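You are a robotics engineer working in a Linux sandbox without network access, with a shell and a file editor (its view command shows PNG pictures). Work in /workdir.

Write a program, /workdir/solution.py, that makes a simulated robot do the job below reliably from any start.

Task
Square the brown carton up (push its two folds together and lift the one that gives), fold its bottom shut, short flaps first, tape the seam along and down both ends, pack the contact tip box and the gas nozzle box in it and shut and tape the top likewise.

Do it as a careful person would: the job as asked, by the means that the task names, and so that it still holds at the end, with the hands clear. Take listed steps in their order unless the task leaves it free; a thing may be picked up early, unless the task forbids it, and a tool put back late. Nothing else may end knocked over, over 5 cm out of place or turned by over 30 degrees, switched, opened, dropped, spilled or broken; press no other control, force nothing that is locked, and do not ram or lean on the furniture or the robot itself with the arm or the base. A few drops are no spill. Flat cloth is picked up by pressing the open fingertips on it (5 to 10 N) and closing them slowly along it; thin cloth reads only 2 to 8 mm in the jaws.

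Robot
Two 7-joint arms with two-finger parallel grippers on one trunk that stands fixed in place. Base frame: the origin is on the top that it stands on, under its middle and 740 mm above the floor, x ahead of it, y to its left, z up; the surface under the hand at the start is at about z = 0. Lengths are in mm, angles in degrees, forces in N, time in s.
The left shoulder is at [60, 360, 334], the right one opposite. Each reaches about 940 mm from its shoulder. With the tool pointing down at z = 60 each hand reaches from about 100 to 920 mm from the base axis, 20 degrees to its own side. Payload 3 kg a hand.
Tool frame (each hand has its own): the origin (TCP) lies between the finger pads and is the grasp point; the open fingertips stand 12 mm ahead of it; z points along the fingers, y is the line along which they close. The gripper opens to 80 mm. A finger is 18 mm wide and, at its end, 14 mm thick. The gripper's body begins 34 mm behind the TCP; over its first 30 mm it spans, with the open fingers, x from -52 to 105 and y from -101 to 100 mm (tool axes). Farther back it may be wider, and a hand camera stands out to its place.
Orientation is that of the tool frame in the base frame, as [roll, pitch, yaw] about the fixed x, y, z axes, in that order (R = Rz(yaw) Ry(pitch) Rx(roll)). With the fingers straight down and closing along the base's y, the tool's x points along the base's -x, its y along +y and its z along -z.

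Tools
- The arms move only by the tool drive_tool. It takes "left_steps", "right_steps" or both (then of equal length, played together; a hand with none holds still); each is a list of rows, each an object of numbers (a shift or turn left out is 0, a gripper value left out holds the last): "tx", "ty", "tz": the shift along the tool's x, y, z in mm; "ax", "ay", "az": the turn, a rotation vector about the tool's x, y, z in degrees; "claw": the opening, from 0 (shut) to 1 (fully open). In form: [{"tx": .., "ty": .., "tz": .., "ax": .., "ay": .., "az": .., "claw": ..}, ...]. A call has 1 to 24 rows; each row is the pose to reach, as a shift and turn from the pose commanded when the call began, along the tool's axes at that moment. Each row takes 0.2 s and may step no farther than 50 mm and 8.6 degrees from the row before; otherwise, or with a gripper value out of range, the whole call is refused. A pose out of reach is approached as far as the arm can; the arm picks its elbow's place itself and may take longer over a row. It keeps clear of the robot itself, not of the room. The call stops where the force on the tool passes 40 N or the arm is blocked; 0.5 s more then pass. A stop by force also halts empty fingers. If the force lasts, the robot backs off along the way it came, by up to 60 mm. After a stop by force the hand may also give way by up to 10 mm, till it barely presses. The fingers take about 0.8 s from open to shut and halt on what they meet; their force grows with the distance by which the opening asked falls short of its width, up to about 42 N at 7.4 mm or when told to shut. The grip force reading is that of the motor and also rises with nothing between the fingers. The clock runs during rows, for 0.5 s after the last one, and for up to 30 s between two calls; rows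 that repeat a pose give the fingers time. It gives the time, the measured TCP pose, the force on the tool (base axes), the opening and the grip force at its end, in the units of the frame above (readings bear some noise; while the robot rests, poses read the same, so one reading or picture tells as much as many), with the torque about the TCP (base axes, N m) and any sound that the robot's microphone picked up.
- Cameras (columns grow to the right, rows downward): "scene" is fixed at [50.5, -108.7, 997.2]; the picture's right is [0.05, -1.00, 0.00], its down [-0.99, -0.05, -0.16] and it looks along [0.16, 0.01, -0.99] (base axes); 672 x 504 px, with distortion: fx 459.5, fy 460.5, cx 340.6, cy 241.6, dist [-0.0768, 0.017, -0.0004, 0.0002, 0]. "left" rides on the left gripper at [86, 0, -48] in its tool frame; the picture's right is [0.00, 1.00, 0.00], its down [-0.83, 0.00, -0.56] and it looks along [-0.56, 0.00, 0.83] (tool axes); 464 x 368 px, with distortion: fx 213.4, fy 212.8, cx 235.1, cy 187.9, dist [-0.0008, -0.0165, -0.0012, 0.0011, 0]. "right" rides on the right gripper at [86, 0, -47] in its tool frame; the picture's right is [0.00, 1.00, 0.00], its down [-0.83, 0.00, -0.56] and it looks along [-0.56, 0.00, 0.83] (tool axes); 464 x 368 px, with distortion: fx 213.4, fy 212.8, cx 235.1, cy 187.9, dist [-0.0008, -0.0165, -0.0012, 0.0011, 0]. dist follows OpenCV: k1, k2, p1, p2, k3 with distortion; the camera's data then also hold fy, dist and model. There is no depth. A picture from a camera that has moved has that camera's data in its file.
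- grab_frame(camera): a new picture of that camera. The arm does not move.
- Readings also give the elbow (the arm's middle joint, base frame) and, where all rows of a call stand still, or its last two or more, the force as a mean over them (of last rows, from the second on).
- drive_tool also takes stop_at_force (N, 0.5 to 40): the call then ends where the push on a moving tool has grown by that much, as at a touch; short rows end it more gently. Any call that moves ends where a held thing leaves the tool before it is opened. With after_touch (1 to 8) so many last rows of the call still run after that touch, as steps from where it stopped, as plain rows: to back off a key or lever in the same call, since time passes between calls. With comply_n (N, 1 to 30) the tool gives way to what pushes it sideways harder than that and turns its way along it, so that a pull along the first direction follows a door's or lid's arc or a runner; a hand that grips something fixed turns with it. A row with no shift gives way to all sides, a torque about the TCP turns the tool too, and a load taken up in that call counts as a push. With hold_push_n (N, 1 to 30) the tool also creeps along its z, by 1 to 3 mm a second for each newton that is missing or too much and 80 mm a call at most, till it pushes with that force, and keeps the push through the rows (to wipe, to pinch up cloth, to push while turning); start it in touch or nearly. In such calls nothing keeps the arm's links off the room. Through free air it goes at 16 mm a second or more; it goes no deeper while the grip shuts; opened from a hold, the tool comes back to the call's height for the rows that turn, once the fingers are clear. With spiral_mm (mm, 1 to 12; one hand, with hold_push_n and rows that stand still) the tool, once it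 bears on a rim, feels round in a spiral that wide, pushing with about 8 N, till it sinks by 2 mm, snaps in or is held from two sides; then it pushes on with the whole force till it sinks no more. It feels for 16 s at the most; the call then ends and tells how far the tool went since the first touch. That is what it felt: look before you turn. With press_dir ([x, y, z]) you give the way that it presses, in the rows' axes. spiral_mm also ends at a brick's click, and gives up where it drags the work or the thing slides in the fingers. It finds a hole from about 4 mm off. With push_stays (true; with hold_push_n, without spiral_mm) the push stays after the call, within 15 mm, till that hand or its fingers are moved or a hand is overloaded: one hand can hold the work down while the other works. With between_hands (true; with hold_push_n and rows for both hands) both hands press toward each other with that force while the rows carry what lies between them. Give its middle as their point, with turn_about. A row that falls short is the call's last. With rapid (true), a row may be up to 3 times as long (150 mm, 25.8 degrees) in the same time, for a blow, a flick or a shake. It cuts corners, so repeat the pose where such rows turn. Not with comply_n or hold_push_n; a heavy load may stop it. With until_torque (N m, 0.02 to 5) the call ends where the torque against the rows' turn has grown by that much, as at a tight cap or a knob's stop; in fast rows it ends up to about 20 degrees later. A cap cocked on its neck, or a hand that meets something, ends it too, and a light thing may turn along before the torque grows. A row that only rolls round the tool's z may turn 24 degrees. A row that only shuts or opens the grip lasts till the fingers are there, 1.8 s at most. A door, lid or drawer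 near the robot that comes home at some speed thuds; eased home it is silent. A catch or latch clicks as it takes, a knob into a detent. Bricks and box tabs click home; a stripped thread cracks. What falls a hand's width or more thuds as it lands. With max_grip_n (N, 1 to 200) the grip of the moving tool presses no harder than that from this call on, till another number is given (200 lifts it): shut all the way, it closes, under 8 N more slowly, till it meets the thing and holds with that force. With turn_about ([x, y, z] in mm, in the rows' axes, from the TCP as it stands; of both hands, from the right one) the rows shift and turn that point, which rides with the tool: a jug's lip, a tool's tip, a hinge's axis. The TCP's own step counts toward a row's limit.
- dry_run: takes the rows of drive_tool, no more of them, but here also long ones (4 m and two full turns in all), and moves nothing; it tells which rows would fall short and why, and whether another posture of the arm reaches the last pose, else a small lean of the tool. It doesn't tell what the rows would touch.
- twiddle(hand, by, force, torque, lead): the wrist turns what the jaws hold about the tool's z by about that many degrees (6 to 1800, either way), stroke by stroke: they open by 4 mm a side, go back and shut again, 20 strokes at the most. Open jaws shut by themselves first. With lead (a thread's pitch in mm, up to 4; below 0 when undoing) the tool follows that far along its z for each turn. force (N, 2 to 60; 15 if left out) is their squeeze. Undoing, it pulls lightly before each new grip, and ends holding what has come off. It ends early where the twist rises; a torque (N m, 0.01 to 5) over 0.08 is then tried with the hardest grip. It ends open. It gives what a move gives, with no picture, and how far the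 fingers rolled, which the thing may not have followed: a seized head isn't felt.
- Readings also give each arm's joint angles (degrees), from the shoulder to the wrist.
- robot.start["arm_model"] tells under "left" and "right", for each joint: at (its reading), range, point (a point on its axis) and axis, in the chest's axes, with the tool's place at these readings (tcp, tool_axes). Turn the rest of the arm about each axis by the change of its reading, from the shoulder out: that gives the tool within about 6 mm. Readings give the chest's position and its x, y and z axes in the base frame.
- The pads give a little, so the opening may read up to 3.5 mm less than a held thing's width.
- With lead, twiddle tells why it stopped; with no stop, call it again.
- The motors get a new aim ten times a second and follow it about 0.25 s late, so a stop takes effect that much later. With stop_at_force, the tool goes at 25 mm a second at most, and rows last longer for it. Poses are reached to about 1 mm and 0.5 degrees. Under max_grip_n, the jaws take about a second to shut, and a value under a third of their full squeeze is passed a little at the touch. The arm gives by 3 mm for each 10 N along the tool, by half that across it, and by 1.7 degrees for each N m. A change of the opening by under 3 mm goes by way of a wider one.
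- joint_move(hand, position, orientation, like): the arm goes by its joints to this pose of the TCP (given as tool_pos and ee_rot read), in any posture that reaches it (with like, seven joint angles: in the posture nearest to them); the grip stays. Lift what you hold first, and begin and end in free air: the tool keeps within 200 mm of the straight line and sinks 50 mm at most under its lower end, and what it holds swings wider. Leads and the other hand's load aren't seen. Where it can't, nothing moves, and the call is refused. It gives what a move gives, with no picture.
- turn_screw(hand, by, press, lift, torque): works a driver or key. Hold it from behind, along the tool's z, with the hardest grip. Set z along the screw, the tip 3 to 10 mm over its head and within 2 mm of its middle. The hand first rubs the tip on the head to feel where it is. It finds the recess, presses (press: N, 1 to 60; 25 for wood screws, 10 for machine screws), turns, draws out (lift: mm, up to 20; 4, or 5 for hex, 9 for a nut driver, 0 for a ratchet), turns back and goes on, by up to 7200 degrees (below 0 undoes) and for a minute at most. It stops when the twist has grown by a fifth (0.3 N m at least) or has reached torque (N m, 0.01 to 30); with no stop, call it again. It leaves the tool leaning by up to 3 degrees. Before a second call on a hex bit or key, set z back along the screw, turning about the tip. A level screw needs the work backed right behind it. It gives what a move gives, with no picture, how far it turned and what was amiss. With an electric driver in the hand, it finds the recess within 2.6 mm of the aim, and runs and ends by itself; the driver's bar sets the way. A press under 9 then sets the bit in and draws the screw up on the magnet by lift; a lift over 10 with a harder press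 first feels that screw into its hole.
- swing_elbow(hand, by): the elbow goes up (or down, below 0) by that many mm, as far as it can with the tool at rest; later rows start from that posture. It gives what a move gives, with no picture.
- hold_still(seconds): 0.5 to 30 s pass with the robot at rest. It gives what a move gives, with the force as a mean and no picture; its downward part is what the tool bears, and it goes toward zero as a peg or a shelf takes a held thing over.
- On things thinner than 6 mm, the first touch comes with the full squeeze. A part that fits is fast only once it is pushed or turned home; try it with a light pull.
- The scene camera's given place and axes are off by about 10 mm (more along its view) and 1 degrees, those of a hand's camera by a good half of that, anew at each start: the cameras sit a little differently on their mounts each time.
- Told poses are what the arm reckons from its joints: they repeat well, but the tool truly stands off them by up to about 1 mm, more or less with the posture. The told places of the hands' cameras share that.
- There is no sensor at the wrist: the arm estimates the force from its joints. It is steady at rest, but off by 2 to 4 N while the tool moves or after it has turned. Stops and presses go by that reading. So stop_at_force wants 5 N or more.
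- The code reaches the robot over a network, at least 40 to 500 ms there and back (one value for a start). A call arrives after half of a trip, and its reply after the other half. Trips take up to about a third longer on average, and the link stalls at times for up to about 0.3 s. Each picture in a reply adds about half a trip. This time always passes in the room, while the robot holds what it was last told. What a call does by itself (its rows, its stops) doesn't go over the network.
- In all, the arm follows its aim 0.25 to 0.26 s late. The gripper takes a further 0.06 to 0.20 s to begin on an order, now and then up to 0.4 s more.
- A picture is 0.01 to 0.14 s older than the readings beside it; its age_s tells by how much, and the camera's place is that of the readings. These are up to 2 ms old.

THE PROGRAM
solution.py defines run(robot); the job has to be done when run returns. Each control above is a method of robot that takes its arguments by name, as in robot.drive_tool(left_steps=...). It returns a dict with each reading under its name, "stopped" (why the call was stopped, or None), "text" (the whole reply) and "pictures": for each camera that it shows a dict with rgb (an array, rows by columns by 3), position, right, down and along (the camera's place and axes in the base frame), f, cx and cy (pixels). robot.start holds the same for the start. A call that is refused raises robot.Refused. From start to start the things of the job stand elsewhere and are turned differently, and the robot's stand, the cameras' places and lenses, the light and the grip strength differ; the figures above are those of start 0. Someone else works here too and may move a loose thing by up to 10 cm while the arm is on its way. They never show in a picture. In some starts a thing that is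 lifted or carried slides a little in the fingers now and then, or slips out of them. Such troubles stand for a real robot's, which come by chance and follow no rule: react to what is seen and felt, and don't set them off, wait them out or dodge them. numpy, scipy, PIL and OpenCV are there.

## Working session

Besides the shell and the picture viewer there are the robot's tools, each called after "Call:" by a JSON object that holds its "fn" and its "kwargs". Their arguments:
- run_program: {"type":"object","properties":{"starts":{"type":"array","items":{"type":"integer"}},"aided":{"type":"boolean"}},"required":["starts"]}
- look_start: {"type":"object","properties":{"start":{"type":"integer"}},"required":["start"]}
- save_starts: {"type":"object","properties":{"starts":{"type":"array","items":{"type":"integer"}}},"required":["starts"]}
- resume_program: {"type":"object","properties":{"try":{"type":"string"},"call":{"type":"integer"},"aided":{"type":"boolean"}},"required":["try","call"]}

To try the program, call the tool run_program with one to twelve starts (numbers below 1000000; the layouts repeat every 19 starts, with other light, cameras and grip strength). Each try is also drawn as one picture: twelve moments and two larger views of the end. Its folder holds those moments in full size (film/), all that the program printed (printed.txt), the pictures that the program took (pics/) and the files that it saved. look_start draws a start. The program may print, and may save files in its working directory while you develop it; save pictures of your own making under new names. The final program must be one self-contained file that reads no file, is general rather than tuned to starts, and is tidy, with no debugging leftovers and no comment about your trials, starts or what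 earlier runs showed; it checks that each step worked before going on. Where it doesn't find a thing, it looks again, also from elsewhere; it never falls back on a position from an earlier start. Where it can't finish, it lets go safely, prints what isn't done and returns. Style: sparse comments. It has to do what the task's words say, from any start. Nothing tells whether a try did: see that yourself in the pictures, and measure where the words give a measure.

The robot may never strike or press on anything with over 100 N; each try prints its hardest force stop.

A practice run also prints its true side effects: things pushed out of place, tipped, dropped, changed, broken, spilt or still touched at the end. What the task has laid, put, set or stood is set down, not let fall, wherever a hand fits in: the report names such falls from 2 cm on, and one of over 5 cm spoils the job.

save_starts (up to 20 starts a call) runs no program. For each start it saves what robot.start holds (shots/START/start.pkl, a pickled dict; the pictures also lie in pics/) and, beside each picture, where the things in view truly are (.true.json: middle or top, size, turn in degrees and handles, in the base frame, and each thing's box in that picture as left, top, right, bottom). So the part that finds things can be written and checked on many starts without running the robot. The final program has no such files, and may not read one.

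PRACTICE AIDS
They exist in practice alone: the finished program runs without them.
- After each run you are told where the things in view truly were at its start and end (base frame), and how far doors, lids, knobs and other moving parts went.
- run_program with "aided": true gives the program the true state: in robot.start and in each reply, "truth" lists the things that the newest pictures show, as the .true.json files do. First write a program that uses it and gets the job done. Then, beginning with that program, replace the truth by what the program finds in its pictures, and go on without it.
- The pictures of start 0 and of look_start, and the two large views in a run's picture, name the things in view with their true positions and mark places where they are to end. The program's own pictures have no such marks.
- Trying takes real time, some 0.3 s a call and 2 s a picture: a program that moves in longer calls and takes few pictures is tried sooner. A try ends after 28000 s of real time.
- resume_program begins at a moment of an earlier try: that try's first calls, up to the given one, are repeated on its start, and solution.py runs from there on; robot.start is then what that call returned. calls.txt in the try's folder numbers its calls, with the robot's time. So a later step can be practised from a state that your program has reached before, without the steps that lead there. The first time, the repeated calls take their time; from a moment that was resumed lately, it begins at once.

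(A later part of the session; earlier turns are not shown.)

```bash
cd /workdir && sed -n 301,600p src/e_job.py
```

```text
                {lifter: over(138), 'step': 3, 'stop_at_force': 15},
                {lifter: [over(a, (135 - a) / 2) for a in (125, 110, 90)] + [over(85, 60)], 'step': 8}]

    def square(self):
        for _ in range(4):
            if self.stance != 'flat':
                return
            self.fetch_carton()
            flat, side = self.at[CARTON], np.sign(heading(self.at[CARTON]))
            done = self.perform(self.square_script, [(place(self.opening_place()[0, 3], y * side, 90 * side),) for y in (45, 25)])
            if done:
                self.bottom = -side
                self.watch(('lying', place(*done[0][:2, 3], 90)), ('flat', flat))
            else:
                self.back_off()
                self.watch()
        raise Trouble('could not square the carton')

    # ---- turning over

    def roll_script(self, goal, angle, grip, roll, lean):
        """Both hands take the carton by its ends and carry it to the goal, rolling it about its length."""
        shares, self.target = np.linspace(0, 1, 1 + int(abs(angle)) // 15), CARTON
        a = abs(angle) * shares
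        if angle == 180:
            high = np.maximum(74 * sin(a) + np.maximum(116 * cos(a), -50 * cos(a)), np.interp(a, [0, 90, 130, 180], [0, 118, 100, 0]))
        else:
            high = 74 * cos(a) + 116 * sin(a)
        high[1:-1] += 12

        def hand(arm, i, out):
            s, turn = shares[i], angle * shares[i]
            T = tr(30 * sin(180 * s), 0, high[i]) @ mix(self.at[CARTON], goal, s) @ rx(turn) @ tr(0, 0, grip) @ rx(roll)
            tilt = -15 * cos(roll + turn) - lean * sin(roll + turn)
            return T @ rz(90 - 90 * SIDE[arm]) @ tr(104 + out + 9 * abs(sin(tilt))) @ ry(tilt - 90) @ tr(0, 0, -12)
        hands = lambda rows, out, **more: dict({arm: [hand(arm, i, out) for i in rows] for arm in ARMS}, **more)
        return [dict({arm: hand(arm, 0, 35) for arm in ARMS}, claw=40), self.still(CARTON, 'scene'), hands([0], 6, step=20),
                hands([0], -3.5, step=3), hands(range(1, len(a) - 1), -3.5, step=15, turn=5),
                hands([-1], -3.5, step=6, turn=3), hands([-1], 4, step=4), hands([-1], 35, step=20)]

    def slide_script(self, arm, x, yaw):
        """Presses on both long flaps and slides the carton back to the work place."""
        start, self.target = self.at[CARTON], CARTON
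        at = lambda T, z: T @ down([x, 0, RIM[self.stance] + z], yaw, 0, TIP)
        via = tr(0, -min(60, 4 * gap(start, self.work)[1])) @ mix(start, self.work, .6)
        return [{arm: at(start, 100), 'claw': 80}, {arm: at(start, 55), 'step': 20}, {arm: at(start, 14), 'step': 8},
                {arm: at(start, -1), 'step': 4}, {arm: [at(via, -1), at(self.work, -1)], 'step': 8, 'turn': 2},
                {arm: [at(self.work, 40), at(self.work, 100)], 'step': 15}]

    def centre(self, off):
        """Brings the carton back to the work place if it is more than that far from it."""
        for _ in range(3):
            if any(np.greater(gap(self.at[CARTON], self.work), (off, off / 3))):
                self.rest('left')
                if self.perform(self.slide_script, [('right', x, yaw) for x in (0, -40, 40) for yaw in (0, 180)]):
                    self.note(CARTON, self.work)
                self.watch()

    def turn_over(self, stance):
        angle = 90 * self.bottom if self.stance == 'lying' else 180
        grip, rolls = {-90: (40, (-30, -20)), 90: (35, (-135, -125)), 180: (-13, (-165, -180))}[angle]
        variants = [(self.places[stance], angle, grip, roll, lean) for roll in rolls for lean in (15, 25)]
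        for off in (12, 5, 5, 5):
            if self.stance == stance:
                return
            if angle == 180:
                self.centre(off)
            if self.perform(self.roll_script, variants):
                self.watch((stance, self.places[stance]), (self.stance, self.at[CARTON]))
                if angle == 180 and self.tape_runs('bottom up').min() > 0:
                    self.suppose('bottom up', self.at[CARTON])
            else:
                self.watch()
        raise Trouble('could not turn the carton over')

    # ---- flaps

    def rim(self):
        self.target = CARTON
        return self.at[CARTON] @ tr(0, 0, RIM[self.stance])

    def short_script(self, end, arm, side):
        def at(*a):
            inward, up = arc(*a)
            return self.rim() @ down([end * (102 - inward), side * 33, up - 4], -90 * side, 0, TIP)
        return [{arm: at(0, -35), 'claw': 0}, self.still(CARTON, OTHER[arm], 'scene'), {arm: at(0, -3), 'step': 20}, {arm: at(0), 'step': 3},
                {arm: [at(a) for a in (10, 20, 30, 45, 60, 75, 90, 104)], 'step': 7},
                {arm: [at(80, 0), at(55, -5), at(35, -55)], 'step': 15}]

    def long_pose(self, side, x, tilts, angle, bite=None, out=0):
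        inward, up = arc(angle, bite)
        tilt = np.interp(angle, [0, 52, 90], tilts)
        return self.rim() @ down([x, side * (72 - inward + out), up + 3 * sin(tilt)], -90 * side, -tilt, TIP)

    def first_long_script(self, side, arm):
        """One hand keeps both short flaps down till the long flap that the other folds has caught them."""
        holder = OTHER[arm]
        hold = lambda z, x=0: self.rim() @ down([x * SIDE[holder], -side * 37, z], 90 * side, 0, TIP)
        at = lambda *a: self.long_pose(side, 55 * SIDE[arm], (22, 55, 25), *a)
        return [{holder: hold(105), arm: at(0, -40, 70), 'claw': {holder: 80, arm: 0}}, self.still(CARTON, 'scene'),
                {holder: hold(45), 'step': 20}, {holder: hold(-2), 'step': 6},
                {arm: [at(0, -20), at(0, -3)], 'step': 20}, {arm: at(0), 'step': 3},
                {arm: [at(a) for a in (10, 20, 30, 41, 52)], 'step': 5},
                {holder: [hold(105), hold(130, 190)], 'step': 25},
                {arm: [at(a) for a in (62, 75, 90)], 'step': 7},
                {arm: [at(70, 0), at(45, -5), at(25, -50)], 'step': 15}]

    def second_long_script(self, side, arm, tilt):
        at = lambda *a: self.long_pose(side, 0, (tilt,) * 3, *a)
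        return [{arm: at(0, -35), 'claw': 0}, self.still(CARTON, OTHER[arm], 'scene'), {arm: at(0, -3), 'step': 20}, {arm: at(0), 'step': 3},
                {arm: [at(a) for a in (10, 20, 30, 45, 60, 75, 90)], 'step': 7},
                {arm: [at(70, 0), at(45, -5), at(25, -50)], 'step': 15}]

    def fold(self):
        """Creases the flaps, each till it stays bent: the short ones, then the long ones."""
        tries = np.zeros(4)
        for _ in range(12):
            f = self.flaps
            if f.min() > 0:
                return
            k = f.argmin()
            if k < 2:
                done = self.perform(self.short_script, [(1 - 2 * k, a, s) for a in ('right', 'left') for s in (-1, 1)])
            elif f[2:].max() == 0:
                done = self.perform(self.first_long_script, [(s, a) for s in (-1, 1) for a in ARMS])
                k += bool(done) and done[0] < 0
            else:
                done = self.perform(self.second_long_script, [(5 - 2 * k, a, t) for a in ('right', 'left') for t in (10, 25)])
            if done:
                f[k], tries[k] = 60 if k < 2 else 40, tries[k] + 1
            else:
                self.back_off()
            self.watch()
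            if tries[k] < 3 and self.flap_angles()[k] < 15:
                f[k] = 0
        raise Trouble('could not fold the flaps')

    # ---- taping

    def feel(self, axis, sign, depth):
        """A check: shifts the roller's way so that it is held back by that depth where it bears now."""
        def check():
            roller = carry(inv(self.hold['left']), ROLLER)
            held = (carry(self.pose('left'), roller) - carry(self.aim['left'], roller)) @ self.rim()[:3, axis]
            self.trim[axis] += sign * np.clip(sign * held - depth, -5, 5)
            return self.holding('left')
        return check

    def untrim(self):
        self.trim[:] = 0
        return True

    def listen(self):
        """A check: the roller is to press harder unless the tape has been heard to come off its roll."""
        self.sink += 1.5 * ('rip' not in self.heard)
        return True

    def tape_script(self, x, tilt, lean):
        """The left hand draws the gun up one end, along the seam and down the other; the right holds the carton.

        The roller would catch on the carton's edges, so it rounds them clear and is pressed on anew behind each."""
        F, wall, tail = self.rim(), 111.5 - self.sink, TAIL[self.stance]
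        gun = lambda *a: gun_at(F @ tr(self.trim), *a) @ self.hold['left']
        seam = lambda x, z: F @ down([x, 0, z + 4.5], 0, -tilt, TIP)
        flap = lambda y, z: F @ down([x, y, z + 7], 90, 52, TIP)
        aside = lambda x, y, back, yaw, lean: F @ tr(x, y, 38) @ ry(-back) @ down([0, 0, 0], yaw, lean, TIP)
        check = lambda: self.check_hold('left', (25, 14))
        first, top, last = self.feel(0, 1, np.interp(lean, (110, 140), (5.6, 3.2))), self.feel(2, 1, 3), self.feel(0, -1, 2.8)
        start, end = {'left': gun(wall, 6 - tail, lean), 'step': 3}, {'left': gun(-114, -15, 22), 'step': 3}
        return [{'left': gun(155, 20 - tail, 108), 'right': seam(-45, 100)}, lambda: self.check_hold('left', (14, 8)),
                self.still(CARTON, 'scene'), {'right': seam(-45, 55), 'step': 20, 'claw': 80},
                {'right': seam(-45, 22), 'step': 8}, {'right': seam(-45, 8), 'step': 4, 'claw': 56},
                {'right': seam(-45, -4), 'step': 3, 'claw': 40}, {'left': gun(124, 6 - tail, lean), 'step': 12, 'turn': 6},
                start, first, start, first, start, self.listen, start, self.listen, start, {'left': gun(wall, 9, lean), 'step': 4},
                {'left': [gun(wall, 22, lean), gun(95, 20, 80)], 'step': 7, 'turn': 6}, self.untrim,
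                {'left': gun(94, 11.5, 80), 'step': 3}, top, {'left': gun(70, 11.5, 80), 'step': 6},
                {'right': [seam(-50, 12), aside(-75, 10, 35, 10, 5), aside(-85, 40, 25, 80, 25), flap(57, 35)], 'step': 20},
                {'right': flap(57, 10), 'step': 12, 'claw': 80}, {'right': flap(57, -4), 'step': 4}, check,
                {'left': [gun(30, 11, 70), gun(-100, 9.5, 32), gun(-122, 7, 22)], 'step': 8, 'turn': 3}, check, self.untrim,
                {'left': gun(-122, -15, 22), 'step': 7}, end, last, end, last, end, last, end,
                {'left': gun(-113.5, -4 - tail, 22), 'step': 4},
                {'left': gun(-140, -tail, 22), 'step': 6}, {'left': gun(-150, 50, 50), 'step': 20}, {'right': flap(70, 80), 'step': 20}]

    def lay_tape(self):
        """One pass of the gun, planned anew if the gun has sagged in the fingers or the carton has moved."""
        variants = [(x, tilt, lean) for lean in (135, 122, 110) for x, tilt in ((-10, 27), (10, 35))]
        grasp = self.hold['left']
        for _ in range(3):
            self.trim, self.sink, self.heard = np.zeros(3), 0, ''
            if not self.check_hold('left') or any(np.greater(gap(grasp, self.hold['left']), (16, 10))):
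                return
            if self.perform(self.tape_script, variants, 7):
                self.flaps[:] = 90
                return
            if self.aim['right'][2, 3] < RIM[self.stance] + 60:
                return

    def tape(self):
        for _ in range(6):
            self.centre(12)
            self.take(GUN, ['left'], self.gun_holds()[:2])
            origin, home = self.at[GUN], self.home[GUN]
            if home[1, 3] > 0:
                origin = home if self.stance == 'upright' else tr(0, max(0, self.work[1, 3] + 370 - home[1, 3])) @ home
            self.attempt(self.lay_tape)
            self.back_off()
            self.rest('right')
            self.put('left', self.near(origin))
            self.watch()
            if self.tape_runs(self.stance).min() > 28:
                return
        raise Trouble('could not tape the seam')

    # ---- packing

    def pack_script(self, arm, x, yaw):
        T = self.rim() @ down([x, 0, 0], yaw)
        return [{arm: raised(T, 125)}, lambda: self.check_hold(arm), self.still(CARTON, 'scene'), {arm: raised(T, 45), 'step': 12},
                lambda: self.release(arm, self.width(arm) + 14) or True, {arm: raised(T, 125), 'step': 20}]

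    def pack(self):
        for name, x in zip(BOXES * 4, (-40, 40) * 4):
            if name in self.packed:
                continue
            arm = self.take(name, ARMS, self.box_holds(name))
            self.rest(OTHER[arm])
            for _ in range(3):
                if arm in self.held and self.holding(arm):
                    self.perform(self.pack_script, [(arm, x, yaw) for yaw in (90, -90)])
            if arm in self.held and self.holding(arm):
                raise Trouble(f'could not bring the {name} to the carton')
            self.release(arm, 80)
            if self.in_carton(name, self.look(arm, 'scene')) or not self.search(name, False) or gap(self.at[name], self.at[CARTON])[0] < 95:
                self.packed.add(name)
                self.things.pop(name, None)
        self.watch()
        if len(self.packed) < len(BOXES):
            raise Trouble('could not pack the boxes')

    # ---- the whole job

    def steps(self):
        return [('find the things', self.survey), ('choose the work place', self.plan_work),
                ('bring the tape gun over', self.pass_gun), ('make room', self.clear_bench), ('square the carton', self.square),
                ('stand it bottom up', lambda: self.turn_over('bottom up')), ('fold the bottom', self.fold), ('tape the bottom', self.tape),
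                ('stand it upright', lambda: self.turn_over('upright')), ('pack the boxes', self.pack),
                ('fold the top', self.fold), ('tape the top', self.tape), ('put the tape gun back', self.return_gun)]

    def withdraw(self):
        """Sets down what the hands hold, where it was taken from, and takes them clear."""
        self.back_off()
        for arm, name in list(self.held.items()):
            self.put(arm, self.near(self.at[name]))
        for arm in ARMS:
            self.rest(arm)

    def attempt(self, *actions):
        """What went wrong in these actions, or None."""
        try:
            for action in actions:
                action()
        except (Trouble, self.robot.Refused) as trouble:
            return trouble

    def do_all(self):
        steps = self.steps()
        for k, (_, step) in enumerate(steps):
            trouble = self.attempt(step)
            for _ in range(2):
                trouble = trouble and self.attempt(self.withdraw, *[self.watch] * (CARTON in self.at), step)
            if trouble:
                print(f'Stopped: {trouble}. Not done: ' + ', '.join(name for name, _ in steps[k:]) + '.')
                if GUN in self.home and GUN not in self.held.values():
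                    self.attempt(self.return_gun)
                break
        else:
            print('The carton is squared, packed, and taped at the bottom and the top.')
        self.attempt(self.withdraw)


def run(robot):
    Job(robot).do_all()
```

View /workdir/runs/049_start46/film.png

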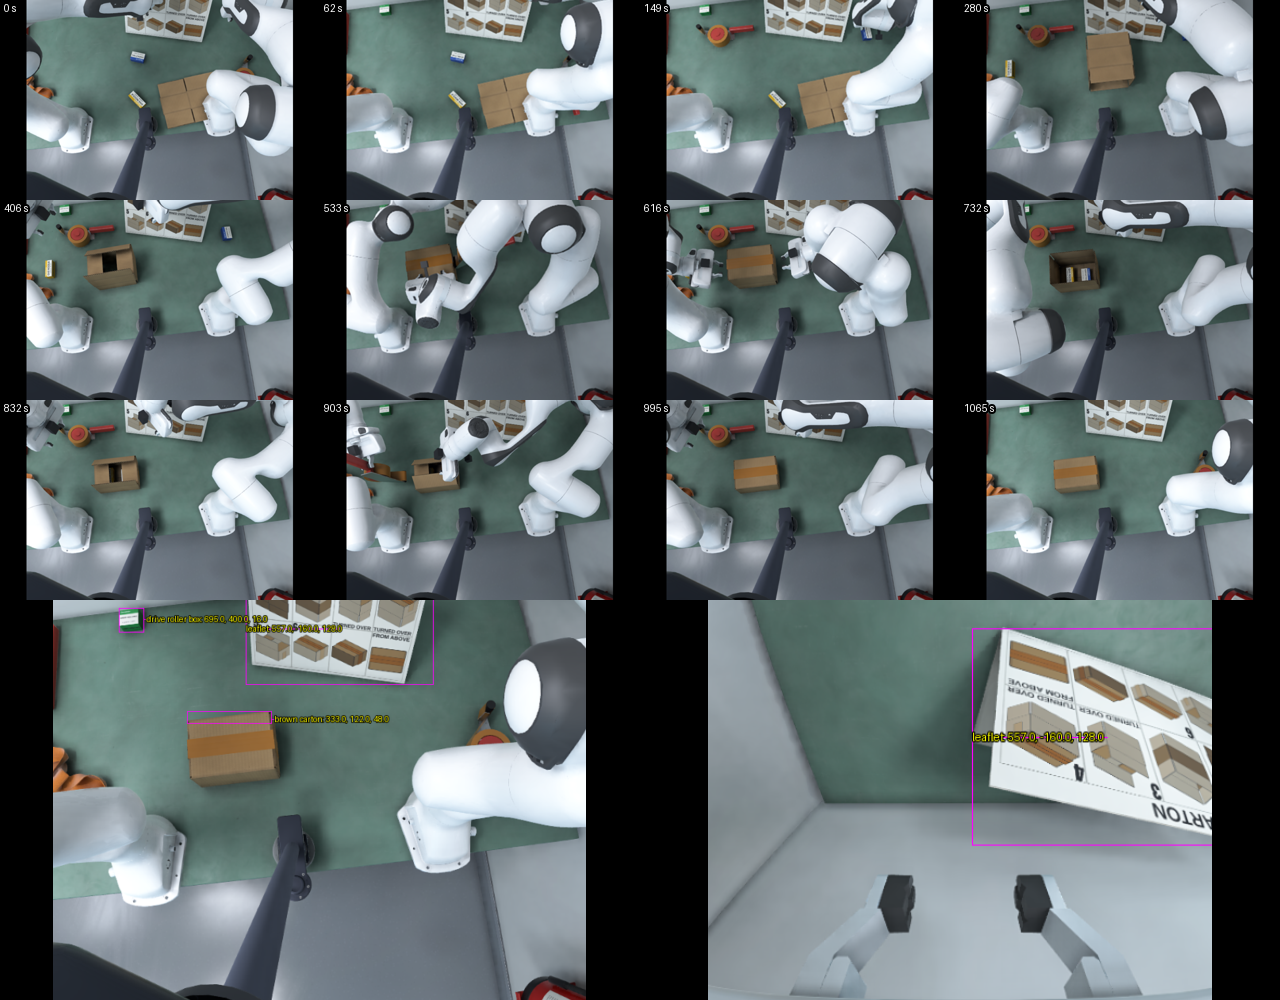

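```bash
cd /workdir && cat src/a_motion.py src/b_arms.py
```

```text
import numpy as np
import cv2
from scipy.optimize import least_squares
from scipy.spatial.transform import Rotation

inv = np.linalg.inv
ARMS = ('left', 'right')
SIDE = {'left': 1, 'right': -1}
OTHER = {'left': 'right', 'right': 'left'}


class Trouble(Exception):
    pass


# ---------------------------------------------------------------- poses

def tr(x=0, y=0, z=0):
    T = np.eye(4)
    T[:3, 3] = x if np.ndim(x) else (x, y, z)
    return T


def rot(vec):
    T = np.eye(4)
    T[:3, :3] = Rotation.from_rotvec(vec, degrees=True).as_matrix()
    return T


def rx(a):
    return rot([a, 0, 0])


def ry(a):
    return rot([0, a, 0])


def rz(a):
    return rot([0, 0, a])


def sin(a):
    return np.sin(np.radians(a))


def cos(a):
    return np.cos(np.radians(a))


def wrap(a, period=360):
    return (a + period / 2) % period - period / 2


def heading(T):
    return np.degrees(np.arctan2(T[1, 0], T[0, 0]))


def place(x, y, yaw):
    return tr(x, y, 0) @ rz(yaw)


def carry(T, points):
    return np.asarray(points, float) @ T[:3, :3].T + T[:3, 3]


def down(p, yaw, tilt=0, at=(0, 0, 0)):
    """Fingers down, camera facing yaw, hand leaning that way by tilt, tool point `at` on p."""
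    return tr(p) @ rz(yaw) @ ry(180 + tilt) @ tr(-np.array(at, float))


def about(T, turn):
    return tr(T[:3, 3]) @ turn @ tr(-T[:3, 3])


def raised(T, dz):
    return tr(0, 0, dz) @ T


def turn_of(T):
    return Rotation.from_matrix(T[:3, :3]).as_rotvec(degrees=True)


def gap(A, B):
    return np.linalg.norm(A[:3, 3] - B[:3, 3]), np.linalg.norm(turn_of(inv(A) @ B))


def mix(A, B, s):
    T = A @ rot(turn_of(inv(A) @ B) * s)
    T[:3, 3] = A[:3, 3] + (B[:3, 3] - A[:3, 3]) * s
    return T


def listed(w):
    return w if isinstance(w, list) else [w]


def rows_of(ways, step, turn):
    """Cuts the arms' waypoint lists into synchronous rows; the first waypoint is left out."""
    n = max(map(len, ways.values()))
    ways = {a: w + w[-1:] * (n - len(w)) for a, w in ways.items()}
    rows = {a: [] for a in ways}
    for i in range(n - 1):
        gaps = [gap(w[i], w[i + 1]) for w in ways.values()]
        m = 1 + int(max(max(d / step, t / turn) for d, t in gaps) - 1e-6)
        for a, w in ways.items():
            rows[a] += [mix(w[i], w[i + 1], k / m) for k in range(1, m + 1)]
    return rows


# ---------------------------------------------------------------- kinematics

LOW = np.array([-164, -99, -164, 6, -164, -33, -209.])
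HIGH = np.array([164, 99, 164, 174, 164, 179, 119.])
REST = np.array([-5, -15, 0, 125, 0, 70, -5.])
LINKS = ((0, 334, 0), (0, 0, -1), (0, 316, 1), (82.5, 0, 1), (-82.5, 384, -1), (0, 0, 1), (88, 0, 1))
FLANGE = tr(0, 0, 207) @ rz(180)


def shoulder(arm):
    return np.array([60, 360 * SIDE[arm], 334.])


def senses(arm):
    m = -SIDE[arm]
    return np.array([m, 1, m, -1, m, -1, m])


def frames(arm, Q):
    """The seven joint frames and the tool frame, for any stack of joint readings."""
    q = np.radians(Q) * senses(arm) + [0, 0, 0, 0, 0, np.pi, 0]
    T, out = tr(60, 360 * SIDE[arm], 0), []
    for i, (a, d, sa) in enumerate(LINKS):
        c, s, ca = np.cos(q[..., i]), np.sin(q[..., i]), 1 - abs(sa)
        A = np.zeros(q.shape[:-1] + (4, 4))
        A[..., 0, 0], A[..., 0, 1], A[..., 0, 3] = c, -s, a
        A[..., 1, 0], A[..., 1, 1], A[..., 1, 2], A[..., 1, 3] = s * ca, c * ca, -sa, -d * sa
        A[..., 2, 0], A[..., 2, 1], A[..., 2, 2], A[..., 2, 3] = s * sa, c * sa, ca, d * ca
        A[..., 3, 3] = 1
        T = T @ A
        out.append(T)
    return np.stack(out + [T @ FLANGE], -3)


def postures(arm, T, step=6):
    """All joint solutions for a tool pose, sampled over the last joint."""
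    m = -SIDE[arm]
    t = np.radians(np.arange(LOW[6] + 3, HIGH[6], step) * m)
    z7 = T[:3, 2]
    x6 = np.outer(np.sin(t), T[:3, 1]) - np.outer(np.cos(t), T[:3, 0])
    D = shoulder(arm) - (T[:3, 3] - 207 * z7 - 88 * x6)
    upper, fore = np.hypot(316, 82.5), np.hypot(384, 82.5)
    out = []
    with np.errstate(invalid='ignore', divide='ignore'):
        inner = np.arccos((upper ** 2 + fore ** 2 - (D * D).sum(1)) / (2 * upper * fore))
        q4 = np.pi + np.arctan2(82.5, 316) + np.arctan2(82.5, 384) - inner
        c4, s4 = np.cos(q4)[:, None], np.sin(q4)[:, None]
        u, w = 82.5 - 82.5 * c4 + 316 * s4, 384 + 316 * c4 + 82.5 * s4
        dx, dy = (D * x6).sum(1), -D @ z7
        for wrist in (1, -1):
            q6 = np.arctan2(dx, dy) + wrist * np.arccos(-w[:, 0] / np.hypot(dx, dy))
            c6, s6 = np.cos(q6)[:, None], np.sin(q6)[:, None]
            z5, x5 = s6 * x6 - c6 * z7, c6 * x6 + s6 * z7
            x4 = (D + w * z5) / u
            q5 = np.arctan2(-(x4 * np.cross(z5, x5)).sum(1), (x4 * x5).sum(1))
            z3, x3 = c4 * z5 - s4 * x4, c4 * x4 + s4 * z5
            for lean in (1, -1):
                q1 = np.arctan2(lean * z3[:, 1], lean * z3[:, 0])
                q2 = lean * np.arccos(np.clip(z3[:, 2], -1, 1))
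                z2 = np.stack([-np.sin(q1), np.cos(q1), 0 * q1], 1)
                q3 = np.arctan2((x3 * z2).sum(1), (x3 * np.cross(z2, z3)).sum(1))
                j6 = (1.5 * np.pi - q6) % (2 * np.pi) - np.pi / 2
                out.append(np.degrees(np.stack([q1 * m, q2, q3 * m, q4, q5 * m, j6, t * m], 1)))
    Q = np.concatenate(out)
    return Q[((Q >= LOW) & (Q <= HIGH)).all(1)]


def track(arm, Q, path):
    """How the joints follow a tool path from each posture in Q: (postures, rows, 7)."""
    Q, out = np.array(Q, float, ndmin=2), []
    for T in path:
        for _ in range(2):
            F = frames(arm, Q)
            axes = F[:, :7, :3, 2] * senses(arm)[:, None]
            Jt = np.concatenate([np.cross(axes, F[:, 7:, :3, 3] - F[:, :7, :3, 3]) / 1000, axes], -1)
            miss = Rotation.from_matrix(T[:3, :3] @ np.swapaxes(F[:, 7, :3, :3], 1, 2)).as_rotvec()
            e = np.c_[(T[:3, 3] - F[:, 7, :3, 3]) / 1000, miss]
            step = Jt @ np.linalg.solve(np.swapaxes(Jt, 1, 2) @ Jt + 1e-5 * np.eye(6), e[..., None])
            Q = Q + np.degrees(step[..., 0])
        out.append(Q)
    return np.stack(out, 1)


def leeway(Q):
    return np.minimum(Q - LOW, HIGH - Q).min(-1)


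# Spheres on the links: frame, centre, radius. From WRIST on they ride with the tool; from HAND on they are the gripper.
BALLS = np.array(
    [(2, 0, 0, -230, 62), (2, 0, 0, -160, 62), (2, 0, 0, -90, 62), (2, 30, 20, -30, 62), (3, 0, 0, -40, 60),
     (3, 0, 0, 40, 60), (3, -60, 60, 10, 60), (4, 0, 0, -280, 60), (4, 0, 10, -220, 58), (4, 0, 55, -165, 40),
     (4, 0, 80, -110, 36), (4, 0, 90, -55, 38), (4, 0, 75, 0, 52), (5, 0, 0, 0, 52), (5, 45, 0, 5, 50),
     (6, 0, 0, -36, 48), (6, 0, 0, 10, 50), (6, 0, 0, 60, 46), (7, 0, 0, -112, 42), (7, -58, 0, -124, 30)]
    + [(7, 0, y, -62, 31) for y in (-72, -36, 0, 36, 72)]
    + [(7, -38, 0, -62, 21), (7, 90, 0, -58, 20), (7, 55, 0, -84, 14), (7, 0, 47, -6, 18), (7, 0, -47, -6, 18)], float)
FORE, WRIST, HAND = 7, 15, 18
STUMP = np.array([(0, 0, 0, -284, 90), (0, 0, 0, -224, 82), (0, 0, 0, -150, 70), (0, 0, -32, -80, 64), (0, 0, -72, 0, 62),
                  (1, 0, 0, 72, 62), (1, 0, -80, 32, 62)], float)


def balls(arm, Q, load=(), table=BALLS):
    B = np.vstack([table] + [(7, *b) for b in load])
    frame, centre = B[:, 0].astype(int), np.c_[B[:, 1:4], np.ones(len(B))]
    if arm == 'left':
        centre[np.arange(len(B)), 1 + frame % 2] *= np.where(frame < 7, -1, 1)
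    return np.einsum('...ij,...j->...i', frames(arm, Q)[..., frame, :3, :], centre), B[:, 4]


def to_segment(C, a, b):
    a = np.array(a, float)
    d = np.array(b) - a
    t = np.clip((C - a) @ d / (d @ d + 1e-9), 0, 1)
    return np.linalg.norm(C - a - t[..., None] * d, axis=-1)


def to_box(C, T, half):
    q = np.abs((C - T[:3, 3]) @ T[:3, :3]) - half
    return np.linalg.norm(np.maximum(q, 0), axis=-1) + np.minimum(q.max(-1), 0)


def apart(C, R, D, S):
    """Least distance between two sets of spheres."""
    d2 = (C * C).sum(-1)[..., :, None] + (D * D).sum(-1)[..., None, :] - 2 * C @ np.swapaxes(D, -1, -2)
    return (np.sqrt(np.maximum(d2, 0)) - R[:, None] - S).min((-1, -2))
# ---------------------------------------------------------------- moving

POSTS = (((0, 0, 0), (0, 0, 40), 55), ((-100, 0, 98), (45, 0, 98), 30), ((0, 0, 0), (-170, 0, 1000), 30),
         ((-15, 360, 20), (60, 360, 20), 100), ((-15, -360, 20), (60, -360, 20), 100))


class Arms:
    """Plans and makes the moves. `room` and `things` are the boxes to keep clear of."""

    def __init__(self, robot):
        self.robot, self.now = robot, robot.start
        self.aim = {a: self.pose(a) for a in ARMS}
        self.load, self.shunned = {a: [] for a in ARMS}, {a: [] for a in ARMS}
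        self.room, self.things, self.target, self.heard = {}, {}, None, ''
        self.bounds, self.edge = np.array([[-280, -690], [740, 690.]]), 750
        self.rng = np.random.default_rng(0)

    def pose(self, arm):
        T = tr(self.now[arm + '_tool_pos'])
        T[:3, :3] = Rotation.from_euler('xyz', self.now[arm + '_ee_rot'], degrees=True).as_matrix()
        return T

    def joints(self, arm):
        return np.array(self.now[arm + '_joint angles'], float)

    def force(self, arm):
        return np.array(self.now[arm + '_ft_force'], float)

    def width(self, arm):
        return self.now[arm + '_grip_width']

    def lag(self, arm):
        """How far the tool is held back from its aim (base axes)."""
        return self.pose(arm)[:3, 3] - self.aim[arm][:3, 3]

    def distances(self, arm, Q, working=False, other=True, inside=False):
        """The arm's distance to each obstacle (last axis); a working hand may touch the bench and its target.

        With `inside`, the bench's edge counts as an obstacle to what the hand holds."""
        C, R = balls(arm, Q, self.load[arm])
        n, q = HAND if working else len(R), self.joints(OTHER[arm])
        found = [np.minimum(C[..., :2] - self.bounds[0], self.bounds[1] - C[..., :2]).min(-1), C[..., :n, 2]]
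        found += [to_segment(C, a, b) - radius for a, b, radius in POSTS] + [to_box(C, *box) for box in self.room.values()]
        for name, boxes in self.things.items():
            m = WRIST - 2 if working and name == self.target else len(R)
            found += [to_box(C[..., :m, :], *box) + 20 * (np.arange(m) >= n) for box in boxes]
        found = [(d - R[:d.shape[-1]]).min(-1) for d in found]
        found += [apart(C[..., 13:, :], R[13:], C[..., :3, :], R[:3]),
                  apart(C[..., 9:, :], R[9:], *balls(arm, Q, table=STUMP)) - 18,
                  apart(C, R, *balls(OTHER[arm], q, table=STUMP)) - 22]
        if other:
            found.append(apart(C, R, *balls(OTHER[arm], q, self.load[OTHER[arm]])) - 8)
        if inside:
            found.append(self.edge - C[..., len(BALLS):, 0].mean(-1))
        return np.stack(found, -1)

    def clearance(self, arm, Q, working=False, other=True):
        return self.distances(arm, Q, working, other).min(-1)

    def merit(self, arm, P, other):
        """Worst of joint leeway (degrees) and clearance (in 2 mm) along tracked paths."""
        jump = np.abs(np.diff(P, axis=1, prepend=P[:, :1])).max((1, 2))
        return np.minimum(np.minimum(leeway(P).min(1), (44 - jump) / 2.5), self.clearance(arm, P, True, other).min(1) / 2)

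    def options(self, arm, path, other):
        """Joint paths along a tool path, the best first."""
        Q = postures(arm, path[0])
        if len(Q):
            Q = Q[(leeway(Q) > 1) & (self.clearance(arm, Q, True, other) > -20)]
        q = self.joints(arm)
        d, t = gap(self.aim[arm], path[0])
        if d < 400 and t < 120:
            lead = track(arm, q, rows_of({arm: [self.aim[arm], path[0]]}, 30, 8)[arm])
            if leeway(lead).min() > 1:
                Q = np.vstack([Q, lead[:, -1]])
        if not len(Q):
            return np.zeros(0), np.zeros((0, len(path), 7))
        P = track(arm, Q, path)
        miss = np.abs(frames(arm, P)[..., 7, :3, 3] - np.array(path)[:, :3, 3]).max((1, 2))
        merit = np.where(miss < 3, self.merit(arm, P, other), -50)
        value = np.minimum(merit, 12 + merit / 10) - np.abs(P[:, 0] - q).max(1) / 90 * np.clip(merit / 12, 0, 1)
        for bad in self.shunned[arm]:
            value -= 8 * (np.abs(P[:, 0] - bad).max(1) < 25)
        order = np.argsort(-value)[:40]
        return value[order] + 1, P[order]

    def choose(self, ways):
        """The postures from which the arms can best follow these ways together, and their worth."""
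        rows = rows_of({a: w[:1] + w for a, w in ways.items()}, 30, 9)
        found = {a: self.options(a, rows[a], len(ways) == 1) for a in ways}
        if not all(len(v) for v, _ in found.values()):
            return -99, None
        if len(ways) == 1:
            (arm, (value, P)), = found.items()
            return value[0], {arm: P[0]}
        (lv, LP), (rv, RP) = found['left'], found['right']
        (LC, LR), (RC, RR) = balls('left', LP, self.load['left']), balls('right', RP, self.load['right'])
        best = (-99, 0, 0)
        for i in range(len(lv)):
            if lv[i] + 3 < best[0]:
                break
            room = np.minimum(apart(LC[i, :, :WRIST], LR[:WRIST], RC, RR),
                              apart(LC[i], LR, RC[:, :, :WRIST], RR[:WRIST])).min(1) / 2
            value = np.minimum(np.minimum(rv, lv[i]), room) + (np.minimum(rv, 14) + min(lv[i], 14)) / 10
            best = max(best, (value.max(), i, value.argmax()))
        return best[0] - 1, {'left': LP[best[1]], 'right': RP[best[2]]}

    def free(self, arm, A, B, ends):
        """What share of each straight joint move from A to B stays clear; less is asked near an end that is close to something."""
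        A, B = np.broadcast_arrays(np.array(A, ndmin=2), np.array(B, ndmin=2))
        n = int(np.abs(A - B).max() / 5) + 1
        share, live = np.zeros(len(A)), np.arange(len(A))
        for first in range(1, n + 1, 4):
            s = np.arange(first, min(first + 4, n + 1)) / n
            L = A[live, None] + (B - A)[live, None] * s[:, None]
            need = 30
            for q, have, inside in ends:
                need = np.minimum(need, have - 3 + np.abs(L - q).max(-1, keepdims=True) * (1 / 3 - have.clip(None, 0) / 60))
            count = np.cumprod((self.distances(arm, L, inside=inside) >= need).all(-1), 1).sum(1)
            share[live] = (first - 1 + count) / n
            live = live[count == len(s)]
            if not len(live):
                break
        return share

    def exits(self, arm, q, ends):
        """Clear ways out of a posture on which the tool rises and draws away from its shoulder."""
        T, found = frames(arm, q)[7], []
        out = (T[:3, 3] - shoulder(arm)) * [1, 1, 0]
        out /= np.linalg.norm(out)
        for way in ((0, 0, 1), out + (0, 0, 1), out + (0, 0, .3), (1, 0, .4), -T[:3, 2]):
            P = np.vstack([q, track(arm, q, [tr(np.array(way) * d) @ T for d in range(25, 201, 25)])[0, 1::2]])
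            n = np.cumprod((self.free(arm, P[:-1], P[1:], ends) == 1) & (leeway(P[1:]) > 3)).sum()
            found += [list(P[:k + 1]) for k in range(1, n + 1)]
        return found

    def route(self, arm, goal, inside=False):
        """Joint waypoints to the goal, from two random trees that grow toward each other."""
        start = self.joints(arm)
        ends = [(q, self.distances(arm, q, inside=inside), inside) for q in (start, goal)]
        if self.free(arm, start, goal, ends)[0] == 1:
            return [start, goal]
        weight = np.array([1, 1.5, 1, 1.5, .5, .5, .3])
        trees = [[[q]] + self.exits(arm, q, ends) for q in (start, goal)]
        for spread in (0, 20, 30, 30, 40, 40, 50, 50, 60, 60, 70, 70, 70)[:7 if inside else None]:
            for tree in trees if spread else ():
                roots = [tree[i * (i % 4 > 0)] for i in self.rng.integers(len(tree), size=120)]
                A = np.array([r[-1] for r in roots])
                B = A + (REST - A) * self.rng.uniform(-1, 1, (len(A), 1)).clip(0) * [.6, 1, 1, 1, 1, 1, .2]
                B = np.clip(B + self.rng.uniform(-1, 1, A.shape) * spread / weight.clip(.6), LOW + 8, HIGH - 8)
                share = self.free(arm, A, B, ends)
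                tree += [r + [a + (b - a) * s] for r, a, b, s in zip(roots, A, B, share) if s > .3]
            tips = [np.array([r[-1] for r in tree]) for tree in trees]
            cost = [np.array([np.linalg.norm(np.diff(r, axis=0) * weight, axis=1).sum() for r in t]) for t in trees]
            total = (cost[0][:, None] + cost[1]) * 15 / max(spread, 15)
            total += np.linalg.norm((tips[0][:, None] - tips[1]) * weight, axis=-1)
            total *= self.rng.uniform(1, 1 + spread / 50, total.shape)
            I, J = np.unravel_index(np.argsort(total, axis=None)[:300], total.shape)
            ok = self.free(arm, tips[0][I], tips[1][J], ends) == 1
            if ok.any():
                way, short = trees[0][I[ok.argmax()]] + trees[1][J[ok.argmax()]][::-1], [start]
                while len(way) > 1:
                    seen = self.free(arm, way[0], way[1:], ends) == 1
                    way = way[1 + max(np.flatnonzero(seen), default=0):]
                    short.append(way[0])
                return short
        return None

    def swing(self, arm, A, B):
        """One straight joint move, in pieces if the robot will not take it whole; False if it ends elsewhere."""
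        span = np.abs(B - A).max()
        P = frames(arm, A + (B - A) * np.linspace(0, 1, 12)[:, None])[:, 7]
        p = P[:, :3, 3]
        if to_segment(p, p[0], p[-1]).max() < 150 and min(p[0, 2], p[-1, 2]) - p[:, 2].min() < 35:
            angles = Rotation.from_matrix(P[-1, :3, :3]).as_euler('xyz', degrees=True)
            try:
                self.now = self.robot.joint_move(hand=arm, position=p[-1].tolist(), orientation=angles.tolist(),
                                                 like=B.tolist())
                self.aim[arm] = P[-1] if gap(P[-1], self.pose(arm))[0] < 4 else self.pose(arm)
                span = 0
            except self.robot.Refused:
                if span < 30:
                    self.drive(**{arm: list(P[2::3])})
                    span = 0
        if span:
            return self.swing(arm, A, (A + B) / 2) and self.swing(arm, self.joints(arm), B)
        if self.now['stopped']:
            raise Trouble(f'the {arm} arm ran into something')
        return np.abs(self.joints(arm) - B).max() < 15

    def reach(self, arm, goal):
        """Takes the arm to a posture through free air; a load stays over the bench if it can."""
        for _ in range(4):
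            if np.abs(self.joints(arm) - goal).max() < 1:
                return True
            way = len(self.load[arm]) and self.route(arm, goal, True) or self.route(arm, goal)
            if way is None:
                return False
            if all(self.swing(arm, self.joints(arm), B) for B in way[1:]):
                return True
        return False

    def enter(self, goals):
        """Takes the arms to these postures, the one with more room first; a posture that fails is shunned."""
        for arm in sorted(goals, key=lambda a: -self.clearance(a, goals[a])):
            other = OTHER[arm]
            blocked = self.clearance(arm, goals[arm]) < min(20, self.clearance(arm, goals[arm], other=False))
            if blocked and np.abs(self.joints(other) - goals.get(other, REST)).max() > 15 or not self.reach(arm, goals[arm]):
                if not (self.reach(other, REST) and self.reach(arm, goals[arm]) and self.reach(other, goals.get(other, REST))):
                    self.shunned[arm].append(goals[arm])
                    return False
        return True

    def select(self, write, variants, enough=11):
        """The variant of a script that the arms follow best, its worth and their joint paths.

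        A script is a list of stages, each the arguments of a drive or a check to call; the first gives the start."""
        found = [(None, -99, None)]
        for variant in variants:
            script = write(*variant)
            ways = {a: [script[0][a]] for a in ARMS if a in script[0]}
            for stage in script[1:]:
                if not callable(stage):
                    parts = {a: listed(stage.get(a, w[-1])) for a, w in ways.items()}
                    for a, part in parts.items():
                        ways[a] += part + part[-1:] * (max(map(len, parts.values())) - len(part))
            found.append((variant, *self.choose(ways)))
            if found[-1][1] > enough:
                break
        return max(found, key=lambda f: f[1])

    def perform(self, write, variants, enough=11):
        """Plays the best variant, written anew after each check; None if a check or a drive fails."""
        for _ in range(4):
            variant, worth, plan = self.select(write, variants, enough)
            if worth < -2:
                raise Trouble('the arms cannot follow the planned move')
            script = write(*variant)
            if 'claw' in script[0]:
                self.drive(claw=script[0]['claw'], **{a: self.aim[a] for a in plan})
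            if self.enter({a: P[0] for a, P in plan.items()}):
                break
        else:
            raise Trouble('no free way for the arms')
        self.shunned = {a: [] for a in ARMS}
        for i in range(1, len(script)):
            if not (script[i]() if callable(script[i]) else self.drive(**script[i])):
                if not callable(script[i]) and not self.now['stopped']:
                    self.shunned = {a: [plan[a][0]] if a in plan else [] for a in ARMS}
                return None
            if callable(script[i]):
                script = write(*variant)
        return variant

    def drive(self, step=40, turn=8, claw=None, dwell=0, **more):
        """Drives left= and/or right= through their waypoints; False if stopped on the way."""
        ways = {a: more.pop(a) for a in ARMS if a in more}
        rows = rows_of({a: [self.aim[a]] + listed(w) for a, w in ways.items()}, step, turn)
        rows = {a: r + r[-1:] * dwell for a, r in rows.items()}
        for i in range(0, max(map(len, rows.values())), 24):
            steps = {}
            for a, r in rows.items():
                moves = [inv(self.aim[a]) @ T for T in r[i:i + 24]]
                grip = {} if claw is None else {'claw': (claw[a] if isinstance(claw, dict) else claw) / 80}
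                steps[a + '_steps'] = [dict(zip(('tx', 'ty', 'tz', 'ax', 'ay', 'az'),
                                                np.r_[D[:3, 3], turn_of(D)].tolist()), **grip) for D in moves]
            self.now = self.robot.drive_tool(**steps, **more)
            self.heard += str(self.now.get('heard') or '')
            for a, r in rows.items():
                self.aim[a] = r[i:i + 24][-1]
            if self.now['stopped'] or any(gap(self.pose(a), self.aim[a])[0] > 20 for a in rows):
                self.aim.update({a: self.pose(a) for a in rows})
                return 'stop_at_force' in more
        return True

    def grip(self, arm, width, **more):
        self.drive(claw=width, **{arm: self.aim[arm]}, **more)
        return self.width(arm)
```

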